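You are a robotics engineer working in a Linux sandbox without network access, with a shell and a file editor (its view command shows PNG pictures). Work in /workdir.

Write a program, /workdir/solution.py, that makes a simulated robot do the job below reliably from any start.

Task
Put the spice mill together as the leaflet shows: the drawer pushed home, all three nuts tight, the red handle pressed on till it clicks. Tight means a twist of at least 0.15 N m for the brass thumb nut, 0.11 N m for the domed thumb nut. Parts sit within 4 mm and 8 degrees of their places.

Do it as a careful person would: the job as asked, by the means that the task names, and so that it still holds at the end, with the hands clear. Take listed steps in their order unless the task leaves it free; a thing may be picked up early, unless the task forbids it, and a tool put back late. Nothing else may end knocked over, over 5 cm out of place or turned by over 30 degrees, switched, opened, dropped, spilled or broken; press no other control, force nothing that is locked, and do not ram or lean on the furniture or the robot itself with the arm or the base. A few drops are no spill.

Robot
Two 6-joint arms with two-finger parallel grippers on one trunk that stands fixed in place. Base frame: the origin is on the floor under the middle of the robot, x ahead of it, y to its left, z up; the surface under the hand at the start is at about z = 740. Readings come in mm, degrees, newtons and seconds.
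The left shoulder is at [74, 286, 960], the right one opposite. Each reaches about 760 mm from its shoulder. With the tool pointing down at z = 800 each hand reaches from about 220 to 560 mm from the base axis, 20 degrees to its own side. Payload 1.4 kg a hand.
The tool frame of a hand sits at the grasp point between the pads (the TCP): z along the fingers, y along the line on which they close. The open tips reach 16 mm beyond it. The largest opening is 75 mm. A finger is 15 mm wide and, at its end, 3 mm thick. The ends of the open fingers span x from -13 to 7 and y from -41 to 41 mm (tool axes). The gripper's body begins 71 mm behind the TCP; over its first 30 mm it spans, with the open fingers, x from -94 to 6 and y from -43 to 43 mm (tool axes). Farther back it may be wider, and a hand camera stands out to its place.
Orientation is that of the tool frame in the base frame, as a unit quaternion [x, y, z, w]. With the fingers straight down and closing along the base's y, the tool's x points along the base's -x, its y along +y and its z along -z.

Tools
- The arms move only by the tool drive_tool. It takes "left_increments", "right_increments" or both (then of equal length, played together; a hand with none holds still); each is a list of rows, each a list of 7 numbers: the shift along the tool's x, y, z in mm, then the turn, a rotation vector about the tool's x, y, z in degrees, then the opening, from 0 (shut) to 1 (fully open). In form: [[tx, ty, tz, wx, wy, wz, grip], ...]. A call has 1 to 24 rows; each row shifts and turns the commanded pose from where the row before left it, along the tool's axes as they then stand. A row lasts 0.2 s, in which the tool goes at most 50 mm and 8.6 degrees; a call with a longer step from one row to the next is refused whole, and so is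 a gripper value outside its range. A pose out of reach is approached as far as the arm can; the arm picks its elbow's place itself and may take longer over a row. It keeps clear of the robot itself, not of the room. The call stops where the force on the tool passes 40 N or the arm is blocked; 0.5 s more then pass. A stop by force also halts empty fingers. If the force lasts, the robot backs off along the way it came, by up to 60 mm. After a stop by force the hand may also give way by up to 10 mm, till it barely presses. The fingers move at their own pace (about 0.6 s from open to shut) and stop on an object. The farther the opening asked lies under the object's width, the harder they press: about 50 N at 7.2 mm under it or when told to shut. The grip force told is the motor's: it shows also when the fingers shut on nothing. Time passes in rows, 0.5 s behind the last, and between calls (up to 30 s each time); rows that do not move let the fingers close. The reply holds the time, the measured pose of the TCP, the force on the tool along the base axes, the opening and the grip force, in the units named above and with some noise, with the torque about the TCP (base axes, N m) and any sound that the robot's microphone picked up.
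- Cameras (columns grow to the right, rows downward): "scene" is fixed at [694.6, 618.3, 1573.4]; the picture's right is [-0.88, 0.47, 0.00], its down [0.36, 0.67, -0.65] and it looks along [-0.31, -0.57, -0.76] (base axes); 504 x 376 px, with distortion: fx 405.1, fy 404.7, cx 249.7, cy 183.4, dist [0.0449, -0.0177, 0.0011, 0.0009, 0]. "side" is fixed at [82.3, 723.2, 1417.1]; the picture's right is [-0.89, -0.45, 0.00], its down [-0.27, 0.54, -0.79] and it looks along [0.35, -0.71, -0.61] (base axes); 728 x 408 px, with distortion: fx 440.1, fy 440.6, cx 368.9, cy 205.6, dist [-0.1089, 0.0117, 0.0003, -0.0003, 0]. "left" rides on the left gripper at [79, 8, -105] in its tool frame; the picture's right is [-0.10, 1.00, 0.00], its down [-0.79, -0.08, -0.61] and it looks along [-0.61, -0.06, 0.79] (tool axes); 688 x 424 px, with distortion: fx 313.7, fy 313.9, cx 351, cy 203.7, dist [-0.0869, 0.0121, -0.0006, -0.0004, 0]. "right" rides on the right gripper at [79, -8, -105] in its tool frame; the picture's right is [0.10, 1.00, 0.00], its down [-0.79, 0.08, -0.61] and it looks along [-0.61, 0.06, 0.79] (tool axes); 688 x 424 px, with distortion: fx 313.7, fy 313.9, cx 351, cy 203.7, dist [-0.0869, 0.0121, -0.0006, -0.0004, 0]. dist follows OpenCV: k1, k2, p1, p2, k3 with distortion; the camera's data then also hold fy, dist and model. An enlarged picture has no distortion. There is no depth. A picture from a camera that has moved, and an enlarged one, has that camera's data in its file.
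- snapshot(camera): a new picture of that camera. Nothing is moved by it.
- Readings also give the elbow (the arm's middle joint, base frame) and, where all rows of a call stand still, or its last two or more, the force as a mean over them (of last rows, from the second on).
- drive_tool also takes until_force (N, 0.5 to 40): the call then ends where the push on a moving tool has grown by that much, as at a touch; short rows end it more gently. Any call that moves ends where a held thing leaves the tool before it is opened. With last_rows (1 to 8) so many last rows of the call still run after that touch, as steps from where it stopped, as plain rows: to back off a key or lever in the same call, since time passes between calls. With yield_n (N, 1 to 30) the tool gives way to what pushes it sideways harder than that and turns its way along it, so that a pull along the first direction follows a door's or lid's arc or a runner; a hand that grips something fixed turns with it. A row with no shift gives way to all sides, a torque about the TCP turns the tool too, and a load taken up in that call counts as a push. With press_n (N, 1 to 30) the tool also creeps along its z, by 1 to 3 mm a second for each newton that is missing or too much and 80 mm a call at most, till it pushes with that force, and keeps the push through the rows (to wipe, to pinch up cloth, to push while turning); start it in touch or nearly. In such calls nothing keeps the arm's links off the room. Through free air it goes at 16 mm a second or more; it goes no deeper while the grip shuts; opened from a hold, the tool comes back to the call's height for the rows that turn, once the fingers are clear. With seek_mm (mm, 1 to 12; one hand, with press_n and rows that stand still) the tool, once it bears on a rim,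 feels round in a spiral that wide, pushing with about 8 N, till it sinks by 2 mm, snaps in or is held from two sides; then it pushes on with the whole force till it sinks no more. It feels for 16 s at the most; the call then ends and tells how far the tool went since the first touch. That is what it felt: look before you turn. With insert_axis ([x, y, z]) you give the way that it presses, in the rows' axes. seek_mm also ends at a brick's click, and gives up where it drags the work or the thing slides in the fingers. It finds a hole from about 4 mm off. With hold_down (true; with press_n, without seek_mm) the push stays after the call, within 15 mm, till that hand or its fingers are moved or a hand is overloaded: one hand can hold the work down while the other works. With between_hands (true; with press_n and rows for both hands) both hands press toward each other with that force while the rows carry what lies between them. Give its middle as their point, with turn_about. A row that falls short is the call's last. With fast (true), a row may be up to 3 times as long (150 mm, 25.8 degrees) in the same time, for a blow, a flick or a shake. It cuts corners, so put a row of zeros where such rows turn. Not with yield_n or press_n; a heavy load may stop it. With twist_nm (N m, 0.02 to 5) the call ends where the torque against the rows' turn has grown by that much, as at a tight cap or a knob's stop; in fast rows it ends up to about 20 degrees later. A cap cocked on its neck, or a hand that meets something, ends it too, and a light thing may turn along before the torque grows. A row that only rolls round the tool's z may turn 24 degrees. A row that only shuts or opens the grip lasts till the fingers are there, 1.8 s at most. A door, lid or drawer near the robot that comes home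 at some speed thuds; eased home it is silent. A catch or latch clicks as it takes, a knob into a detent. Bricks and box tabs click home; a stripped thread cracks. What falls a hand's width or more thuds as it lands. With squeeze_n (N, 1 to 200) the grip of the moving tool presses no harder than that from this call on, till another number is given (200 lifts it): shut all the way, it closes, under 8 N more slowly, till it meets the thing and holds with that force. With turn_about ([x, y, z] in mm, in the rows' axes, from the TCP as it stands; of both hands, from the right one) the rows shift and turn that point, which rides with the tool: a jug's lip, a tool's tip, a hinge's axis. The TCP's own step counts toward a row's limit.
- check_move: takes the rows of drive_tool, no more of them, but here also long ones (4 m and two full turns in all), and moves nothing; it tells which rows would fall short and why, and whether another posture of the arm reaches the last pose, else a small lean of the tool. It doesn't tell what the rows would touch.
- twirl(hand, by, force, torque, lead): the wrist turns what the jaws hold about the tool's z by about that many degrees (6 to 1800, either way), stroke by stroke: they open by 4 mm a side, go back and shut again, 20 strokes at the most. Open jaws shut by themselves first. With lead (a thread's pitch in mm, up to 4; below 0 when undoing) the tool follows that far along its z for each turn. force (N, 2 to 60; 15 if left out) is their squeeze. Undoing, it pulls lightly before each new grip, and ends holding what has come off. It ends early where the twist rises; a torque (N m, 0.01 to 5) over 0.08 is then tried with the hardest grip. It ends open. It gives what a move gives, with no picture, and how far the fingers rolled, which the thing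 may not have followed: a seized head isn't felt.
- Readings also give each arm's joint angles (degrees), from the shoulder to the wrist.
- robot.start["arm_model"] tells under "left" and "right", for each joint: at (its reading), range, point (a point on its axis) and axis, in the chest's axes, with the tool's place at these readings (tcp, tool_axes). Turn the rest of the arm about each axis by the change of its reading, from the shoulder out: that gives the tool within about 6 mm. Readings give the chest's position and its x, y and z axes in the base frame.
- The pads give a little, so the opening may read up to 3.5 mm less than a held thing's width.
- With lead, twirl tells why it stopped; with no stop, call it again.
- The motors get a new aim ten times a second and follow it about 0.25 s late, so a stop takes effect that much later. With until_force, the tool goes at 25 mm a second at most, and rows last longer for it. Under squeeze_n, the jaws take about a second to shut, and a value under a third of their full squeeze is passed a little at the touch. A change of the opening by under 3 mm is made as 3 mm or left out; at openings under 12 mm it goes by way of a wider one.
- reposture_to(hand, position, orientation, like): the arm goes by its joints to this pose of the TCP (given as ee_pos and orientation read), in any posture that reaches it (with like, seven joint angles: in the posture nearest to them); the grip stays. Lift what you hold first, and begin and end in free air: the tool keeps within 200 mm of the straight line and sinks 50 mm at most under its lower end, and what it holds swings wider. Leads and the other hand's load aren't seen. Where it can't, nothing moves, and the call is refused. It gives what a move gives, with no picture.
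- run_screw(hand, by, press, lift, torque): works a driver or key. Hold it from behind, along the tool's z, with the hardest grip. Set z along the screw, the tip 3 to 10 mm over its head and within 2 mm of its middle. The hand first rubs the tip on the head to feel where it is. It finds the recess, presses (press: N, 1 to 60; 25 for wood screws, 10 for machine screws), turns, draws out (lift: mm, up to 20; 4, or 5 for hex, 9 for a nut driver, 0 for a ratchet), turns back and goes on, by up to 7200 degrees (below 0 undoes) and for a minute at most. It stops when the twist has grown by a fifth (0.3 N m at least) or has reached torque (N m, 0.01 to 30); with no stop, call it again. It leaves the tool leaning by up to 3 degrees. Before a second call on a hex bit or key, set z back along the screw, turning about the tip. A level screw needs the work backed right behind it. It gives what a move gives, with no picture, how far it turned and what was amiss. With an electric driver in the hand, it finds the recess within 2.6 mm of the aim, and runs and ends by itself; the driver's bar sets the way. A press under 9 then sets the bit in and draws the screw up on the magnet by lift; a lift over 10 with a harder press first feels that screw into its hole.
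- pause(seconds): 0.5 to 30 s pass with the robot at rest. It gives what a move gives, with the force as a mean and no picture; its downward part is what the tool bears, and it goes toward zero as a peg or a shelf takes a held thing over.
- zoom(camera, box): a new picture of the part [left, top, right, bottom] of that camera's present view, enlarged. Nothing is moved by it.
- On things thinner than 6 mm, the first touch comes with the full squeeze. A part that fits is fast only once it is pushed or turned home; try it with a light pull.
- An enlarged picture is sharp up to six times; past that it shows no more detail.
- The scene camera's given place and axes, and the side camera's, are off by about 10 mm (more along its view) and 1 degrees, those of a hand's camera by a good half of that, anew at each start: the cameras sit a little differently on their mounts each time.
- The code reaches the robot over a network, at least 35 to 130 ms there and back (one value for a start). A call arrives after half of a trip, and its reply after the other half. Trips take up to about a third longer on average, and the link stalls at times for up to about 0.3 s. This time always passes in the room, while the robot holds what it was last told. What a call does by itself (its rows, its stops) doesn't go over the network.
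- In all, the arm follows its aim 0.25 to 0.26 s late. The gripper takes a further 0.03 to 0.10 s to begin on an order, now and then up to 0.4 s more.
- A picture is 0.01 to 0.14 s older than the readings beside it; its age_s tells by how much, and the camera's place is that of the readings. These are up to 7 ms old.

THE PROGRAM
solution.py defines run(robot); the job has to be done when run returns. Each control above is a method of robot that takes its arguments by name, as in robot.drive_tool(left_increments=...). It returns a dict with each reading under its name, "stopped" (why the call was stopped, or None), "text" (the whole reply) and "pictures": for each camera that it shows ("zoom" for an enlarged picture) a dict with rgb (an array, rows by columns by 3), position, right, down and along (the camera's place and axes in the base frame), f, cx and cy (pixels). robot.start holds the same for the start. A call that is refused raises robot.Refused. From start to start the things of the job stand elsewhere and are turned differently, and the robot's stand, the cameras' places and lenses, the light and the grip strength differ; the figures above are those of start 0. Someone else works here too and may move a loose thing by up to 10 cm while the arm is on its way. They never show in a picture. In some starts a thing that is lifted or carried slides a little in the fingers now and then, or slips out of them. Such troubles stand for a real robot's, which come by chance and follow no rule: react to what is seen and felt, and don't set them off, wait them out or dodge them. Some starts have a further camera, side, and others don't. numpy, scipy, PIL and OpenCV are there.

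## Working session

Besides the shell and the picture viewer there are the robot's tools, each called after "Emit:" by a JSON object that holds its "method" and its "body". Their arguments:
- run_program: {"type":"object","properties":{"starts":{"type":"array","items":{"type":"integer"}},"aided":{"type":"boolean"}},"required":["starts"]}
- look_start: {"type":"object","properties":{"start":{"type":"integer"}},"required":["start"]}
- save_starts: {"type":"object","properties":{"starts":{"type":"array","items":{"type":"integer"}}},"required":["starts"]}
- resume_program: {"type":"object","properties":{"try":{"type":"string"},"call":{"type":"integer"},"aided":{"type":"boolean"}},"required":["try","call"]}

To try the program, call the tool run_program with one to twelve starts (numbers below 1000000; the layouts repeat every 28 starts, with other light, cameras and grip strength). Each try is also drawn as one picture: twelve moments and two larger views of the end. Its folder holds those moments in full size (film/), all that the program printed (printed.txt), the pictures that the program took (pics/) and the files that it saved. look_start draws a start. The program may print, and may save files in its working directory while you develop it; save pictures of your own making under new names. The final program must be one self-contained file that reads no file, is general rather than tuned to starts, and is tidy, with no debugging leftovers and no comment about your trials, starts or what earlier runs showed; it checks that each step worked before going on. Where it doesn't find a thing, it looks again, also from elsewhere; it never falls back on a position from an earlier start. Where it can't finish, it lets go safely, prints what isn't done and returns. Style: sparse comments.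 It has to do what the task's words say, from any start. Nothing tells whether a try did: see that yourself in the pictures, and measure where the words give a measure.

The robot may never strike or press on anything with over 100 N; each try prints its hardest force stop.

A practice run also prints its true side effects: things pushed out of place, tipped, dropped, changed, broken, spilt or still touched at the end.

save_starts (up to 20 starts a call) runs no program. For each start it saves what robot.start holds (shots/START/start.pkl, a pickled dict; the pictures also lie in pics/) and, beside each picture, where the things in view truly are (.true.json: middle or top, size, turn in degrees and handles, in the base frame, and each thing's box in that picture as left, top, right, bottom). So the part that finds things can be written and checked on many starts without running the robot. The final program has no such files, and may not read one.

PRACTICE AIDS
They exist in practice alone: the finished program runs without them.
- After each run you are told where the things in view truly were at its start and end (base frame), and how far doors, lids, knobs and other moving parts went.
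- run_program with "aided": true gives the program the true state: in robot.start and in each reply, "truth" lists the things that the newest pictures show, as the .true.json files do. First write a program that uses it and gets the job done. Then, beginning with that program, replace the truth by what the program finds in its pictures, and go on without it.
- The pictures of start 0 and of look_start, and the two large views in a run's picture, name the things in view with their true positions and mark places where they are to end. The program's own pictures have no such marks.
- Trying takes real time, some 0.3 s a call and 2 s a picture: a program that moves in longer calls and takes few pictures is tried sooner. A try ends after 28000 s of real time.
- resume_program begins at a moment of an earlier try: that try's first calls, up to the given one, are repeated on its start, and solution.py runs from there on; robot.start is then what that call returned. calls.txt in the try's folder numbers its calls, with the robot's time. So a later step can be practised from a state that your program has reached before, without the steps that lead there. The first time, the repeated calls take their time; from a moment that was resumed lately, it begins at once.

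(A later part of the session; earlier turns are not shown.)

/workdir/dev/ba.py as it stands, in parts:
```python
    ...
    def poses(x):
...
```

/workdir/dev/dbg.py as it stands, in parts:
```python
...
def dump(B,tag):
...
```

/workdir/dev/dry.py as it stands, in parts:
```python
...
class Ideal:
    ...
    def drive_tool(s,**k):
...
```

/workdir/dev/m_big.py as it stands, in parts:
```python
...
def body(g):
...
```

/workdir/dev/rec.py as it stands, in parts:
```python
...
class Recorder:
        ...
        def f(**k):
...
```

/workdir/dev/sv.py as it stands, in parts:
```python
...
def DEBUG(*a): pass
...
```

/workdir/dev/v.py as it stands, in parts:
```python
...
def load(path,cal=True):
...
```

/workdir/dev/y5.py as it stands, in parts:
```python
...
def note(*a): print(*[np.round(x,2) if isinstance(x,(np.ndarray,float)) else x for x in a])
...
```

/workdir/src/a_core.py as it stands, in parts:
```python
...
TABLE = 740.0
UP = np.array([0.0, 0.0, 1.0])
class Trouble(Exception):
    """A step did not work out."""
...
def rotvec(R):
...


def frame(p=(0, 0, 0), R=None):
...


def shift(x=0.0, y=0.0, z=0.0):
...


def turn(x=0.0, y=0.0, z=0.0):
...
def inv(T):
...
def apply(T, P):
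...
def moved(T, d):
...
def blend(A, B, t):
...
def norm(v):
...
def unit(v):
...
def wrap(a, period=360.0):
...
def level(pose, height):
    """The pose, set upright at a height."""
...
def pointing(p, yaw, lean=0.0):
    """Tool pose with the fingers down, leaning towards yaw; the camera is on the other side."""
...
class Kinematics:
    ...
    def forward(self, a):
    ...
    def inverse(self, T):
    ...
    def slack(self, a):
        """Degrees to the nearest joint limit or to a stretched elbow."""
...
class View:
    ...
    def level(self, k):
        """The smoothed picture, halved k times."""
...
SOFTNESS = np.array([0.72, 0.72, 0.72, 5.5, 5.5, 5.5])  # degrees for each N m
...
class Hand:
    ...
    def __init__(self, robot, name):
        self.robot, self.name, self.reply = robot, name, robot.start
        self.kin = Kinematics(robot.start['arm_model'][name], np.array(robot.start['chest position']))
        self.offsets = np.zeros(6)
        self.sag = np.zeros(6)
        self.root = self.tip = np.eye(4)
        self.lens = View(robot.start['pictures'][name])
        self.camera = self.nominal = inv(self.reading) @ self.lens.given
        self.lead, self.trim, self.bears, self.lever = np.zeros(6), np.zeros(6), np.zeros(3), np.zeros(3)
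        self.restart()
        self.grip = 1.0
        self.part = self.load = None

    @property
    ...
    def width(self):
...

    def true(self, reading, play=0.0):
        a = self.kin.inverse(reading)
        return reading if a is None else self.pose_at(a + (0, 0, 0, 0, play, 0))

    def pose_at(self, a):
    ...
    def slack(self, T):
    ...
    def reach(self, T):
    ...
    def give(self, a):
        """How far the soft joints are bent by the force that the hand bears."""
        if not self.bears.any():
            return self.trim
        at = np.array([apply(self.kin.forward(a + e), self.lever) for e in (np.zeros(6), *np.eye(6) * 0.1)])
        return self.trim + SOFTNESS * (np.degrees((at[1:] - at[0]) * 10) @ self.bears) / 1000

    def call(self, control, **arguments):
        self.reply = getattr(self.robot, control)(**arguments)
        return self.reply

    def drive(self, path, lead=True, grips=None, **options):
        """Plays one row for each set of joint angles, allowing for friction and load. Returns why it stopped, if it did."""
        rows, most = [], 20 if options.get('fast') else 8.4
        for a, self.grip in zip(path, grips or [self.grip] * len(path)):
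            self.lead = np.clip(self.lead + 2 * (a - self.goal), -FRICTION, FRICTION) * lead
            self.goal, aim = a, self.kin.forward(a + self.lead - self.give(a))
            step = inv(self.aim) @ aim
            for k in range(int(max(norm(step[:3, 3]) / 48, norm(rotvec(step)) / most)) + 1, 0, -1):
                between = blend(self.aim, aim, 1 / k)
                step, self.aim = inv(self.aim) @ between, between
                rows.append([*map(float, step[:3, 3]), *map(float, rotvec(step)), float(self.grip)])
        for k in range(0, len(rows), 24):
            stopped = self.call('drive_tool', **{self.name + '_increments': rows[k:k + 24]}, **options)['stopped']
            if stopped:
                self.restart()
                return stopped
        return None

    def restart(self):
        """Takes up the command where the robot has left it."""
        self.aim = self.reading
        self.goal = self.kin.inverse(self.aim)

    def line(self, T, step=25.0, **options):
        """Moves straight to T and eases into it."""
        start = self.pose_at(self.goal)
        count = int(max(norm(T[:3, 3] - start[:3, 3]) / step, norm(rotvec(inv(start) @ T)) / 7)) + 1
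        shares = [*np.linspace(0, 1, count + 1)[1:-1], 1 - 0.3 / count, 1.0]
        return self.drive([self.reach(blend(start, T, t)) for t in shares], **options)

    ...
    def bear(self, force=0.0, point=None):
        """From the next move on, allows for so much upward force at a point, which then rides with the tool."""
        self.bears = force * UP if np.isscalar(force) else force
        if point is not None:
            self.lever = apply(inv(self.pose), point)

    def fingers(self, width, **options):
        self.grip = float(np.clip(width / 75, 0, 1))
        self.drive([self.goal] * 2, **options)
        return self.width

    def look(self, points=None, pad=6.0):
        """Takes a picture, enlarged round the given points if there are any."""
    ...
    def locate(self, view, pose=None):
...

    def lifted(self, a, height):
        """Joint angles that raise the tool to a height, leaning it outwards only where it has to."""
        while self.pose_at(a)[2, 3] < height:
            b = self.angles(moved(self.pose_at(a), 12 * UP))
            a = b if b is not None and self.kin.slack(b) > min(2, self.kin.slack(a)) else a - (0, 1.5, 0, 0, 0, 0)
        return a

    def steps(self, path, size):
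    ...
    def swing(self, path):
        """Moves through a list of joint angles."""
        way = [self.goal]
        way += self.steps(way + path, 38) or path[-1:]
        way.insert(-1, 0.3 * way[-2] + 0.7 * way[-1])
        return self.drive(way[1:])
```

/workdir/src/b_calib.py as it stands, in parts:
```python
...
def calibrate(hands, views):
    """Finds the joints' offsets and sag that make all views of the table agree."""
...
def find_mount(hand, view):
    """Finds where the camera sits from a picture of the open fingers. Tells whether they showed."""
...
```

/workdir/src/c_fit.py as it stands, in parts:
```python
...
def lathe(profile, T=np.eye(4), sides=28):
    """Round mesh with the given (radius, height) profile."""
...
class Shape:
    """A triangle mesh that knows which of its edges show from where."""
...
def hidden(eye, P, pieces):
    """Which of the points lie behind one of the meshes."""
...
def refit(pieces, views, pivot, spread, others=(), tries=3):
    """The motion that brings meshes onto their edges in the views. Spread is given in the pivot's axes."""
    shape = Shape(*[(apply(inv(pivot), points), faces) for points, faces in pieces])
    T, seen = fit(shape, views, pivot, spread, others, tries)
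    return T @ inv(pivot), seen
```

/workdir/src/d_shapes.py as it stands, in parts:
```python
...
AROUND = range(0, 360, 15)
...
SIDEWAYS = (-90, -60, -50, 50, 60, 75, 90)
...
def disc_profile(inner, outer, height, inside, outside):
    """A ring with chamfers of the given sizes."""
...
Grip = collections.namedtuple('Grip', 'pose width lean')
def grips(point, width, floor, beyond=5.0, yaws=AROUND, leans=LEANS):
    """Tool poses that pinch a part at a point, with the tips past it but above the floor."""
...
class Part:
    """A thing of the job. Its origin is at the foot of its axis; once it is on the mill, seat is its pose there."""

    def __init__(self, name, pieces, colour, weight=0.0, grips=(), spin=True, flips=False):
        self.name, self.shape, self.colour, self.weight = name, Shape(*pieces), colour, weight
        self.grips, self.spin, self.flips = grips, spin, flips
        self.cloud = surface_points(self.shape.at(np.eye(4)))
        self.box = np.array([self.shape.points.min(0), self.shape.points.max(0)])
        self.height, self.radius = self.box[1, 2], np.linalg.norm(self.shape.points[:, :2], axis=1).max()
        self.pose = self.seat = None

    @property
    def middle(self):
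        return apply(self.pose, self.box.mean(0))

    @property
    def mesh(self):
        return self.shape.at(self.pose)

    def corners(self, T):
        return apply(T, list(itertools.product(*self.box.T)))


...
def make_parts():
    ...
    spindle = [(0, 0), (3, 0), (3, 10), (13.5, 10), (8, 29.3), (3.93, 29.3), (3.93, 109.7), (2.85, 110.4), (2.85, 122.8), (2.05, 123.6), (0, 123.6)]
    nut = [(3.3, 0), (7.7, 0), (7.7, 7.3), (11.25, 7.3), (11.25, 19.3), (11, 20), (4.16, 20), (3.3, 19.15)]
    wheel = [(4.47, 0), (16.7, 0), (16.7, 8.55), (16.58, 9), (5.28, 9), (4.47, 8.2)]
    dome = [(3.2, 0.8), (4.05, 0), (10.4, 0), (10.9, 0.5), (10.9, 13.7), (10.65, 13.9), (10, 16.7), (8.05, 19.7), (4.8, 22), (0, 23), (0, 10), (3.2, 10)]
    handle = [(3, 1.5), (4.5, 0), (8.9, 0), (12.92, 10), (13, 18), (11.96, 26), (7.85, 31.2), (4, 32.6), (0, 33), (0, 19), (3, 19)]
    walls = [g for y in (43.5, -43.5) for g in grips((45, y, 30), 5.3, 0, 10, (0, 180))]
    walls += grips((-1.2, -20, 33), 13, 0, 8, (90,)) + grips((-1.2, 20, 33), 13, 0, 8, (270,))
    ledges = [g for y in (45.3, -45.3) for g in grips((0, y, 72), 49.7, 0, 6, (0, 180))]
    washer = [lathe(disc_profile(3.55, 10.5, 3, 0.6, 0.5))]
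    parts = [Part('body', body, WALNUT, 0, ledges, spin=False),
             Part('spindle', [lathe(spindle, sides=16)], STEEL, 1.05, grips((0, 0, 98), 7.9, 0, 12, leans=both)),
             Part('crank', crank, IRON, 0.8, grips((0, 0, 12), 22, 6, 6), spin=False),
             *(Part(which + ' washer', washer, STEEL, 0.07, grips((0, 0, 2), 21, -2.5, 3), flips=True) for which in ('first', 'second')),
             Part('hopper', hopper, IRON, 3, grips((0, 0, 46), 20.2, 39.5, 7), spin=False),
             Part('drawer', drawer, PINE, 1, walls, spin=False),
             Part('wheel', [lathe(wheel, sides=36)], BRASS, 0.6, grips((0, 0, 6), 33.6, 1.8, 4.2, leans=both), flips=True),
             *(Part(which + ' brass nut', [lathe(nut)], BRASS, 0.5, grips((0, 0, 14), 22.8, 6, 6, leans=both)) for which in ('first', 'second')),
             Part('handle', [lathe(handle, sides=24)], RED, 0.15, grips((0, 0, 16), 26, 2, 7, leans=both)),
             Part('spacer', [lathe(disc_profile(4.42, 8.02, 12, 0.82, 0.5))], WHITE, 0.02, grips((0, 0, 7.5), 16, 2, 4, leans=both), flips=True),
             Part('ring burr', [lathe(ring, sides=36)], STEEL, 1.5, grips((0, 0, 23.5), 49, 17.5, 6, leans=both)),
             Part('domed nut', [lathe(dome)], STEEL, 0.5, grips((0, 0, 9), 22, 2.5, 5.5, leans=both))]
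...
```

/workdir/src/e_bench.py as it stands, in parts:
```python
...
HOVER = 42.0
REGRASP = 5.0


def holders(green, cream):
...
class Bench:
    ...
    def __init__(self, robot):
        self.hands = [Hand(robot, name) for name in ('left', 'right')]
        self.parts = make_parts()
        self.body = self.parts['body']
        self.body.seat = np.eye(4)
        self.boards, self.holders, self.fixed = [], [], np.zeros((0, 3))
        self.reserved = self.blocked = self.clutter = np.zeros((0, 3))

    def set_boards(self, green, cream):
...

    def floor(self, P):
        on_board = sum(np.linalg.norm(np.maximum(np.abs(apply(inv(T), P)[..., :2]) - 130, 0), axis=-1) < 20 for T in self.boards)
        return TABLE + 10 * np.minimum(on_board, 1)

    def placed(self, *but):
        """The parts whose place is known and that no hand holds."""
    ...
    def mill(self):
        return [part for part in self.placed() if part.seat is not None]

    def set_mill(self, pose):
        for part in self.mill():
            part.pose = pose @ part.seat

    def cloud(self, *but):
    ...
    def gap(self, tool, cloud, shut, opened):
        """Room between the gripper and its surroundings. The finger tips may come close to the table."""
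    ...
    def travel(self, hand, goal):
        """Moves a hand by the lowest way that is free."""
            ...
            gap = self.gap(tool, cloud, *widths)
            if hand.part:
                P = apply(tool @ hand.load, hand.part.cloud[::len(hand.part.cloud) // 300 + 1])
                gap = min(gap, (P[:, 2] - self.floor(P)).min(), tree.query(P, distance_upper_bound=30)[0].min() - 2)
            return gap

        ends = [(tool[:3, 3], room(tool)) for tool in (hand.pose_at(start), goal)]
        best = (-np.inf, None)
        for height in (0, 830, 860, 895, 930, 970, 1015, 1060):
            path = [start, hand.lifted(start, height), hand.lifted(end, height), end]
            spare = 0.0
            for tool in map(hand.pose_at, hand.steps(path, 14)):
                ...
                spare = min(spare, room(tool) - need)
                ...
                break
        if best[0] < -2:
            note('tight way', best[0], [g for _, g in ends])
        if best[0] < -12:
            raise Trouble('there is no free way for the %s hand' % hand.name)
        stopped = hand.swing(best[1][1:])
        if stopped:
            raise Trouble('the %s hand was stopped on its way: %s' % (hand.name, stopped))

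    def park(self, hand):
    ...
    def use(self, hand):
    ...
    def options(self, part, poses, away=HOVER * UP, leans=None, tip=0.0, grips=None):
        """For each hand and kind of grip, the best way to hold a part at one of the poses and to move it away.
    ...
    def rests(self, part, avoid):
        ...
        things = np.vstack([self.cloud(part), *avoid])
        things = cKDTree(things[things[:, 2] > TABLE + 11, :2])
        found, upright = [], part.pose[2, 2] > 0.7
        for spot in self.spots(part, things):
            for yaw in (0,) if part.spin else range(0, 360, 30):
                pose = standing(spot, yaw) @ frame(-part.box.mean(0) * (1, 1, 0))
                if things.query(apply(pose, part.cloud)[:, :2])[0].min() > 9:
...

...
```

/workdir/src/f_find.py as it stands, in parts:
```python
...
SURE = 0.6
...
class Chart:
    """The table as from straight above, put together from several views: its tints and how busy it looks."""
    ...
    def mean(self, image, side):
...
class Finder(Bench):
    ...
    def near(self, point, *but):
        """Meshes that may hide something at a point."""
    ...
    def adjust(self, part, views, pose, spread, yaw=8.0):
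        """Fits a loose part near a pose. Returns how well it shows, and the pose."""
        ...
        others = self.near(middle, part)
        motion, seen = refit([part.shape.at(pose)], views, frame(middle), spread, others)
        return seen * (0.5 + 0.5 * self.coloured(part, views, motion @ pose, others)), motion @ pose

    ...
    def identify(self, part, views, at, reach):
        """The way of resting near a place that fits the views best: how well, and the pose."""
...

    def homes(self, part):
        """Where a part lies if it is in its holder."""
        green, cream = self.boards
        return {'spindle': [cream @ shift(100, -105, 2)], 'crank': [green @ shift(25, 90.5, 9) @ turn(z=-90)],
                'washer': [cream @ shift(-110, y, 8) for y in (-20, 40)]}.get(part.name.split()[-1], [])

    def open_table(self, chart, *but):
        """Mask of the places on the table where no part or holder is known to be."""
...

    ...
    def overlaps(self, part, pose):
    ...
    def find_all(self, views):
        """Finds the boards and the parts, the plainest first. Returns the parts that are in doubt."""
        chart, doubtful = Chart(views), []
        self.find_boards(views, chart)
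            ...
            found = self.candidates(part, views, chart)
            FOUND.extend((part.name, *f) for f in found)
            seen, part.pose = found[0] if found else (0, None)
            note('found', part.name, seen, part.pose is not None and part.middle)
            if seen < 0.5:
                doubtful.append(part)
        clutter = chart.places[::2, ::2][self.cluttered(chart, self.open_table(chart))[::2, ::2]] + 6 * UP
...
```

```bash
cd /workdir; cp -r src /tmp/src_ctx6; python3 - <<'E'
import re
def sub(path, pairs):
    s=open(path).read()
    for a,b in pairs:
        assert s.count(a)==1,(path,a,s.count(a))
        s=s.replace(a,b)
    open(path,'w').write(s)

sub('src/a_core.py',[
("""        self.lead, self.trim, self.bears, self.lever = np.zeros(6), np.zeros(6), np.zeros(3), np.zeros(3)
        self.restart()
        self.grip = 1.0
        self.part = self.load = None
""","""        self.lead, self.trim, self.lever = np.zeros(6), np.zeros(6), np.zeros(3)
        self.restart()
        self.grip, self.bears, self.held, self.heard = 1.0, 0.0, 0.0, ''
        self.part = self.load = self.taken = None
"""),
("""    def true(self, reading""","""    @property
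    def squeezes(self):
        return self.reply[self.name + '_finger_force'] > 10

    def true(self, reading"""),
("""        if not self.bears.any():
            return self.trim
        at = np.array([apply(self.kin.forward(a + e), self.lever) for e in (np.zeros(6), *np.eye(6) * 0.1)])
        return self.trim + SOFTNESS * (np.degrees((at[1:] - at[0]) * 10) @ self.bears) / 1000

    def call(self, control, **arguments):
        self.reply = getattr(self.robot, control)(**arguments)
        return self.reply
""","""        heights = np.array([apply(self.kin.forward(a + e), self.lever)[2] for e in (np.zeros(6), *np.eye(6) * 0.1)])
        return self.trim + SOFTNESS * np.degrees((heights[1:] - heights[0]) * 10) * self.borne / 1000
"""),
("""allowing for friction and load. Returns why it stopped, if it did.\"\"\"""","""allowing for friction and load.\"\"\""""),
("""            self.goal, aim = a,""","""            self.borne += np.clip(self.bears - self.borne, -2, 2)
            self.goal, aim = a,"""),
("""            stopped = self.call('drive_tool', **{self.name + '_increments': rows[k:k + 24]}, **options)['stopped']
            if stopped:
                self.restart()
                return stopped
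        return None
""","""            self.reply = self.robot.drive_tool(**{self.name + '_increments': rows[k:k + 24]}, **options)
            self.heard += str(self.reply.get('heard') or '')
            if self.reply['stopped']:
                self.restart()
                if 'twist_nm' in options:
                    return
                raise Trouble('the %s hand was %s' % (self.name, self.reply['stopped']))
"""),
("""        self.aim = self.reading
        self.goal = self.kin.inverse(self.aim)
""","""        self.aim, self.borne = self.reading, 0.0
        self.goal = self.kin.inverse(self.aim)
"""),
("""    def line(self, T, step=25.0, **options):""","""    def line(self, T, step=25.0):"""),
("""        return self.drive([self.reach(blend(start, T, t)) for t in shares], **options)""","""        self.drive([self.reach(blend(start, T, t)) for t in shares])"""),
("""        self.bears = force * UP if np.isscalar(force) else force
""","""        self.bears = force
"""),
("""    def fingers(self, width, **options):
        self.grip = float(np.clip(width / 75, 0, 1))
        self.drive([self.goal] * 2, **options)
        return self.width
""","""    def press(self, force, point=None):
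        \"\"\"Bears down on what the hand holds or touches, or eases off, by degrees.\"\"\"
        self.bear(force, point)
        self.drive([self.goal] * int(abs(force - self.borne) / 2 + 2.5))

    def fingers(self, width):
        self.grip = float(np.clip(width / 75, 0, 1))
        for _ in range(3):
            self.drive([self.goal] * 2)
            if self.squeezes if width == 0 else abs(self.width - 75 * self.grip) < 3:
                break

    def pinch(self, width):
        \"\"\"Shuts the fingers. Tells whether they hold something of the given width.\"\"\"
        self.fingers(0)
        return abs(self.width + 1 - width) < 3
"""),
("""    def lifted(self, a, height):
        \"\"\"Joint angles that raise the tool to a height, leaning it outwards only where it has to.\"\"\"
        while self.pose_at(a)[2, 3] < height:
            b = self.angles(moved(self.pose_at(a), 12 * UP))
            a = b if b is not None and self.kin.slack(b) > min(2, self.kin.slack(a)) else a - (0, 1.5, 0, 0, 0, 0)
        return a
""","""    def ascent(self, a, height):
        \"\"\"Joint angles on the way up to a height. The tool leans outwards only where it has to.\"\"\"
        path = [a]
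        while self.pose_at(a)[2, 3] < height and len(path) < 40:
            b = self.angles(moved(self.pose_at(a), 12 * UP))
            a = b if b is not None and self.kin.slack(b) > min(2, self.kin.slack(a)) else a - (0, 1.5, 0, 0, 0, 0)
            path.append(a)
        return path

    def rise(self, by):
        self.drive(self.ascent(self.goal, self.pose_at(self.goal)[2, 3] + by - 6))
"""),
("""        return self.drive(way[1:])""","""        self.drive(way[1:])"""),
])

sub('src/d_shapes.py',[
("""        self.pose = self.seat = None

""","""        self.pose = self.seat = self.last = None

"""),
("""    washer = [lathe(disc_profile(3.55, 10.5, 3, 0.6, 0.5))]
""","""    washer = [lathe(disc_profile(3.55, 10.5, 3, 0.6, 0.5))]
    flat = [Grip(pointing((0, 0, 1), yaw, lean) @ shift(-min(lean / 3, 4), 0, -16), 21, lean) for yaw in AROUND for lean in (1, 12, 24)]
"""),
("""1.05, grips((0, 0, 98), 7.9, 0, 12, leans=both)),""","""1.05, grips((0, 0, 98), 7.9, 0, 12) + grips((0, 0, 80), 7.9, 0, 3, leans=SIDEWAYS)),"""),
("""grips((0, 0, 2), 21, -2.5, 3), flips""","""grips((0, 0, 2), 21, -2.5, 3) + flat, flips"""),
])

sub('src/e_bench.py',[
("""        return [part for part in self.placed() if part.seat is not None]

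    def set_mill(self, pose):
        for part in self.mill():
            part.pose = pose @ part.seat
""","""        return [part for part in self.parts.values() if part.seat is not None]

    def set_mill(self, pose):
        for part in self.mill():
            part.pose = pose @ part.seat

    def lose(self, part, last):
        part.last = last
        for gone in self.mill() if part is self.body else [part]:
            gone.pose = None

    def safe_height(self):
        \"\"\"Above this the hands are clear of the parts whose place is not known.\"\"\"
        tops = [part.height + (0 if part.seat is None else part.seat[2, 3]) for part in self.parts.values() if part.pose is None]
        return TABLE + 40 + max(tops, default=-np.inf)
"""),
("""        for height in (0, 830, 860, 895, 930, 970, 1015, 1060):
            path = [start, hand.lifted(start, height), hand.lifted(end, height), end]
""","""        lowest = max(self.safe_height(), 830 * (norm(ends[0][0] - ends[1][0]) > 120))
        for height in (lowest, *(height for height in (830, 860, 895, 930, 970, 1015, 1060) if height > lowest)):
            path = [start, hand.ascent(start, height)[-1], hand.ascent(end, height)[-1], end]
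"""),
("""        if best[0] < -2:
            note('tight way', best[0], [g for _, g in ends])
""","""        note('tight way', best[0], [g for _, g in ends]) if best[0] < -2 else 0
"""),
("""        stopped = hand.swing(best[1][1:])
        if stopped:
            raise Trouble('the %s hand was stopped on its way: %s' % (hand.name, stopped))
""","""        hand.swing(best[1][1:])
"""),
("""        things = cKDTree(things[things[:, 2] > TABLE + 11, :2])
        found, upright = [], part.pose[2, 2] > 0.7
""","""        things = cKDTree(things[things[:, 2] > TABLE + 11, :2])
        found, upright = [], part.pose[2, 2] > 0.7
        if part.name == 'spindle':
            return [(self.options(part, self.homes(part)),) * 2]
"""),
("""    def floor(self, P):""","""    def homes(self, part):
        \"\"\"Where a part lies if it is in its holder.\"\"\"
        green, cream = self.boards
        return {'spindle': [cream @ shift(100, -105, 2)], 'crank': [green @ shift(25, 90.5, 9) @ turn(z=-90)],
                'washer': [cream @ shift(-110, y, 8) for y in (-20, 40)]}.get(part.name.split()[-1], [])

    def floor(self, P):"""),
])

s=open('src/f_find.py').read()
a=s.index('    def homes(self');b=s.index('    def open_table')
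s=s[:a]+s[b:]
open('src/f_find.py','w').write(s)
sub('src/f_find.py',[
("""Returns the parts that are in doubt.\"\"\"
        chart, doubtful = Chart(views), []""","""Returns the parts that are in doubt, with their likely poses.\"\"\"
        chart, doubtful = Chart(views), {}"""),
("""            FOUND.extend((part.name, *f) for f in found)
""",""),
("""                doubtful.append(part)""","""                doubtful[part] = found"""),
("""            note('found', part.name, seen, part.pose is not None and part.middle)""","""            note('found', part.name, seen, part.pose is not None and (part.middle, round(part.pose[2, 2], 2)), np.array([f[0] for f in found]))"""),
])
E
cat > src/f_sight.py <<'E'


# ---------------------------------------------------------------- looking

SURVEY = ((250, -560, 930, -25, 0), (410, -540, 925, -75, 0), (430, -420, 925, 45, 0), (250, -340, 925, 10, -8), (380, -300, 945, 0, 15),
          (430, -230, 925, -65, 0), (330, -260, 905, 105, 0), (420, -110, 925, 75, 0), (250, -130, 930, 25, 0), (330, -30, 935, -20, 0))
FINGER_ENDS = ((0, -48, -25), (0, 48, -25), (0, -40, 16), (0, 40, 16))


class Lookout(Finder):
    """Keeps the poses of the parts up to date."""

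    def tour(self, hand, raised=0):
        """Takes a hand's camera over its half of the table, picture by picture."""
        self.use(hand)
        side, cloud = hand.kin.sign, self.cloud()
        for x, y, z, yaw, lean in SURVEY:
            y = y if side > 0 else -y - 50 * (y < -400) - 50 * (y < -500)
            angles = hand.reach(pointing((x, y, z), side * yaw, lean))
            for angles in hand.ascent(angles, 1050):
                tool = hand.pose_at(angles)
                if tool[2, 3] > max(z + raised - 1, self.safe_height()) and self.gap(tool, cloud, 0, 75) > 20:
                    self.travel(hand, tool)
                    yield hand.look()
                    break

    def survey(self):
        """Looks over the table, calibrates the arms on the pictures and finds everything in them."""
        views, mounted = [], []
        for hand in self.hands[::-1]:
            hand.fingers(75)
            for count, view in enumerate(self.tour(hand)):
                views.append(view)
                if count > 2 and hand not in mounted and find_mount(hand, hand.look(apply(hand.pose, FINGER_ENDS))):
                    mounted.append(hand)
        if len(mounted) < 2:
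            raise Trouble('a hand camera does not show its fingers')
        calibrate(self.hands, [view.hand.locate(view) for view in views])
        dump(self, 'calibrated')
        for part, candidates in self.find_all(views).items():
            self.confirm(part, candidates)
        self.find_lost()

    def vantages(self, point, distance, *but):
        """Free hands and their poses for a clear view of a point, the best first and each from another side."""
        cloud, meshes, lowest, found = self.cloud(), self.near(point, *but), self.safe_height(), []
        for hand, yaw, lean, far in itertools.product(self.hands, range(0, 360, 30), (0, 18, 34), (1, 1.3, 1.7, 2.2)):
            tool = pointing(point, yaw, lean)
            tool = moved(tool, point - apply(tool @ hand.camera, unit((0, -0.3, 1)) * distance * far))
            if hand.part is None and tool[2, 3] > lowest and hand.slack(tool) > 4:
                found.append((far + lean / 100 + norm(tool[:3, 3] - hand.pose[:3, 3]) / 1000, yaw, hand, tool))
        taken = []
        for _, yaw, hand, tool in sorted(found, key=score):
            if all(abs(wrap(yaw - other)) > 45 for other in taken) and self.gap(tool, cloud, 0, 75) > 15:
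                if not meshes or not hidden((tool @ hand.camera)[:3, 3], point[None], meshes)[0]:
                    taken.append(yaw)
                    yield hand, tool

    def views_of(self, point, count, distance, *but, radius=None):
        """Pictures of a point from several sides, enlarged round it if a radius is given."""
        views = []
        for hand, tool in list(itertools.islice(self.vantages(point, distance, *but), count)):
            self.use(hand)
            self.travel(hand, tool)
            views.append(hand.look(point[None], radius) if radius else hand.look())
        if not views:
            raise Trouble('a place is out of the cameras\' sight')
        return views

    def examine(self, part, views, reach):
        """How well enlarged pictures show a loose part at or near its pose, and its pose in them."""
        found = [self.adjust(part, views, part.pose, 5)]
        if found[0][0] < 0.5:
            found.append(self.identify(part, views, part.middle, reach))
        seen, pose = max(found, key=score)
        note('examine', part.name, np.array([f[0] for f in found]), apply(pose, part.box.mean(0)), apply(pose, part.box.mean(0)) - part.middle, pose[2, 2])
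        DEBUG(views[-1], [(part.shape, pose)], 'examine %s %.2f' % (part.name, seen))
        return seen, pose

    def confirm(self, part, candidates):
        """Takes a close look at the likely places of a part until one is certain. Tells whether the part was found."""
        found = [(0.24, None)]
        for seen, part.pose in candidates[:4]:
            if seen > SURE:
                found.append((seen, part.pose))
            elif not self.overlaps(part, part.pose):
                size = norm(np.ptp(part.box, axis=0)) / 2
                found.append(self.examine(part, self.views_of(part.middle, 2, max(190, 2.8 * size), part, radius=size + 16), 10))
            if found[-1][0] > 0.38:
                break
        part.pose = max(found, key=score)[1]
        if part is self.body and part.pose is not None:
            self.set_mill(level(part.pose, TABLE))
        return part.pose is not None

    def search(self, part):
        """Looks for a part round the place where it was last seen, and then all over the table."""
        if part.last is not None:
            views = self.views_of(np.r_[part.last[:2], TABLE + 20], 4, 290)
            part.last = None
            if self.confirm(part, self.candidates(part, views, Chart(views))):
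                return
        self.tours += 1
        views = [view for hand in self.hands if hand.part is None for view in self.tour(hand, self.tours % 2 * 24)]
        if not self.confirm(part, self.candidates(part, views, Chart(views))):
            raise Trouble('the %s is nowhere to be seen' % part.name)

    def find_lost(self):
        for part in self.parts.values():
            if part.pose is None and (part.last is not None or not self.tours):
                self.search(part)

    def inspect(self, hand, part):
        """Looks at a loose part from where the hand is and corrects its pose."""
        seen, pose = self.examine(part, [hand.look(part.corners(part.pose), 16)], 12)
        if seen < 0.27:
            self.lose(part, part.middle)
            raise Trouble('the %s is not where it was' % part.name)
        part.pose = pose

    def sight_mill(self, view, spread=4.0):
        """Corrects the mill's pose from a picture."""
        mill, found = self.mill(), []
        self.set_mill(level(self.body.pose @ shift(z=75), TABLE))
        for size in (spread, 10.0):
            found.append(refit([part.mesh for part in mill], [view], self.body.pose @ shift(z=75), (size, size, 0.8, 0.3, 0.3, size * 0.7),
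                               self.near(self.body.middle, *mill), 3 * (size > 2)))
            if found[0][0] > 0.45:
                break
        seen, motion = max(found, key=score)
        note('mill', np.array([f[0] for f in found]), (motion @ self.body.pose)[:3, 3] - self.body.pose[:3, 3], rotvec(motion))
        DEBUG(view, [(Shape(*[p.mesh for p in mill]), motion)], 'mill %.2f' % seen) if seen < 0.45 else 0
        if seen < 0.3:
            self.lose(self.body, self.body.middle)
            raise Trouble('the mill is not where it was')
        self.set_mill(motion @ self.body.pose)

    def sight_load(self, hand, view, spread=1.0):
        """Corrects the held part's pose in the fingers from a picture."""
        part, found = hand.part, []
        for size in (spread, 3.5):
            found.append(refit([part.shape.at(view.tool @ hand.load)], [view], view.tool @ shift(z=11),
                               (1.5 * size, 0.4, 1.5 * size, 0.8, 3 * size, 0.8 if part.spin else 2),
                               self.near(view.tool[:3, 3], part), 3 * (size > 0.6)))
            if found[0][0] > 0.5:
                break
        seen, motion = max(found, key=score)
        note('load', part.name, np.array([f[0] for f in found]), (lambda c: (c[:3, 3], rotvec(c)))(inv(view.tool @ shift(z=11)) @ motion @ view.tool @ shift(z=11)))
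        if seen > 0.25:
            hand.load = inv(view.tool) @ motion @ view.tool @ hand.load

    def sight_on_mill(self, part, views, seat, spread):
        """How well a part shows near a place on the mill, and its pose there."""
        pose = self.body.pose @ seat
        seen, motion = refit([part.shape.at(pose)], views, self.body.pose @ frame(seat[:3, 3]), spread, self.near(pose[:3, 3], part))
        note('on mill', part.name, seen, (inv(self.body.pose) @ motion @ pose)[:3, 3], rotvec(motion))
        DEBUG(views[-1], [(part.shape, motion @ pose)], 'on mill %s %.2f' % (part.name, seen))
        return seen, inv(self.body.pose) @ motion @ pose
E
python3 - <<'E'
def sub(path, pairs):
    s=open(path).read()
    for a,b in pairs:
        assert s.count(a)==1,(path,a,s.count(a))
        s=s.replace(a,b)
    open(path,'w').write(s)
sub('/workdir/src/c_fit.py',[
("""    \"\"\"The motion that brings meshes onto their edges in the views. Spread is given in the pivot's axes.\"\"\"""",
 """    \"\"\"How well meshes show in the views, and the motion that brings them onto their edges. Spread is given in the pivot's axes.\"\"\""""),
("""    return T @ inv(pivot), seen""","""    return seen, T @ inv(pivot)""")])
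sub('/workdir/src/f_find.py',[("        motion, seen = refit(","        seen, motion = refit(")])
sub('/workdir/src/e_bench.py',[("""        self.reserved = self.blocked = self.clutter = np.zeros((0, 3))
""","""        self.reserved = self.blocked = self.clutter = NOTHING
        self.tours = 0
"""),("""self.fixed = [], [], np.zeros((0, 3))""","""self.fixed = [], [], NOTHING"""),("""REGRASP = 5.0
""","""REGRASP = 5.0
NOTHING = np.zeros((0, 3))
""")])
E
```

```text
(no output)
```

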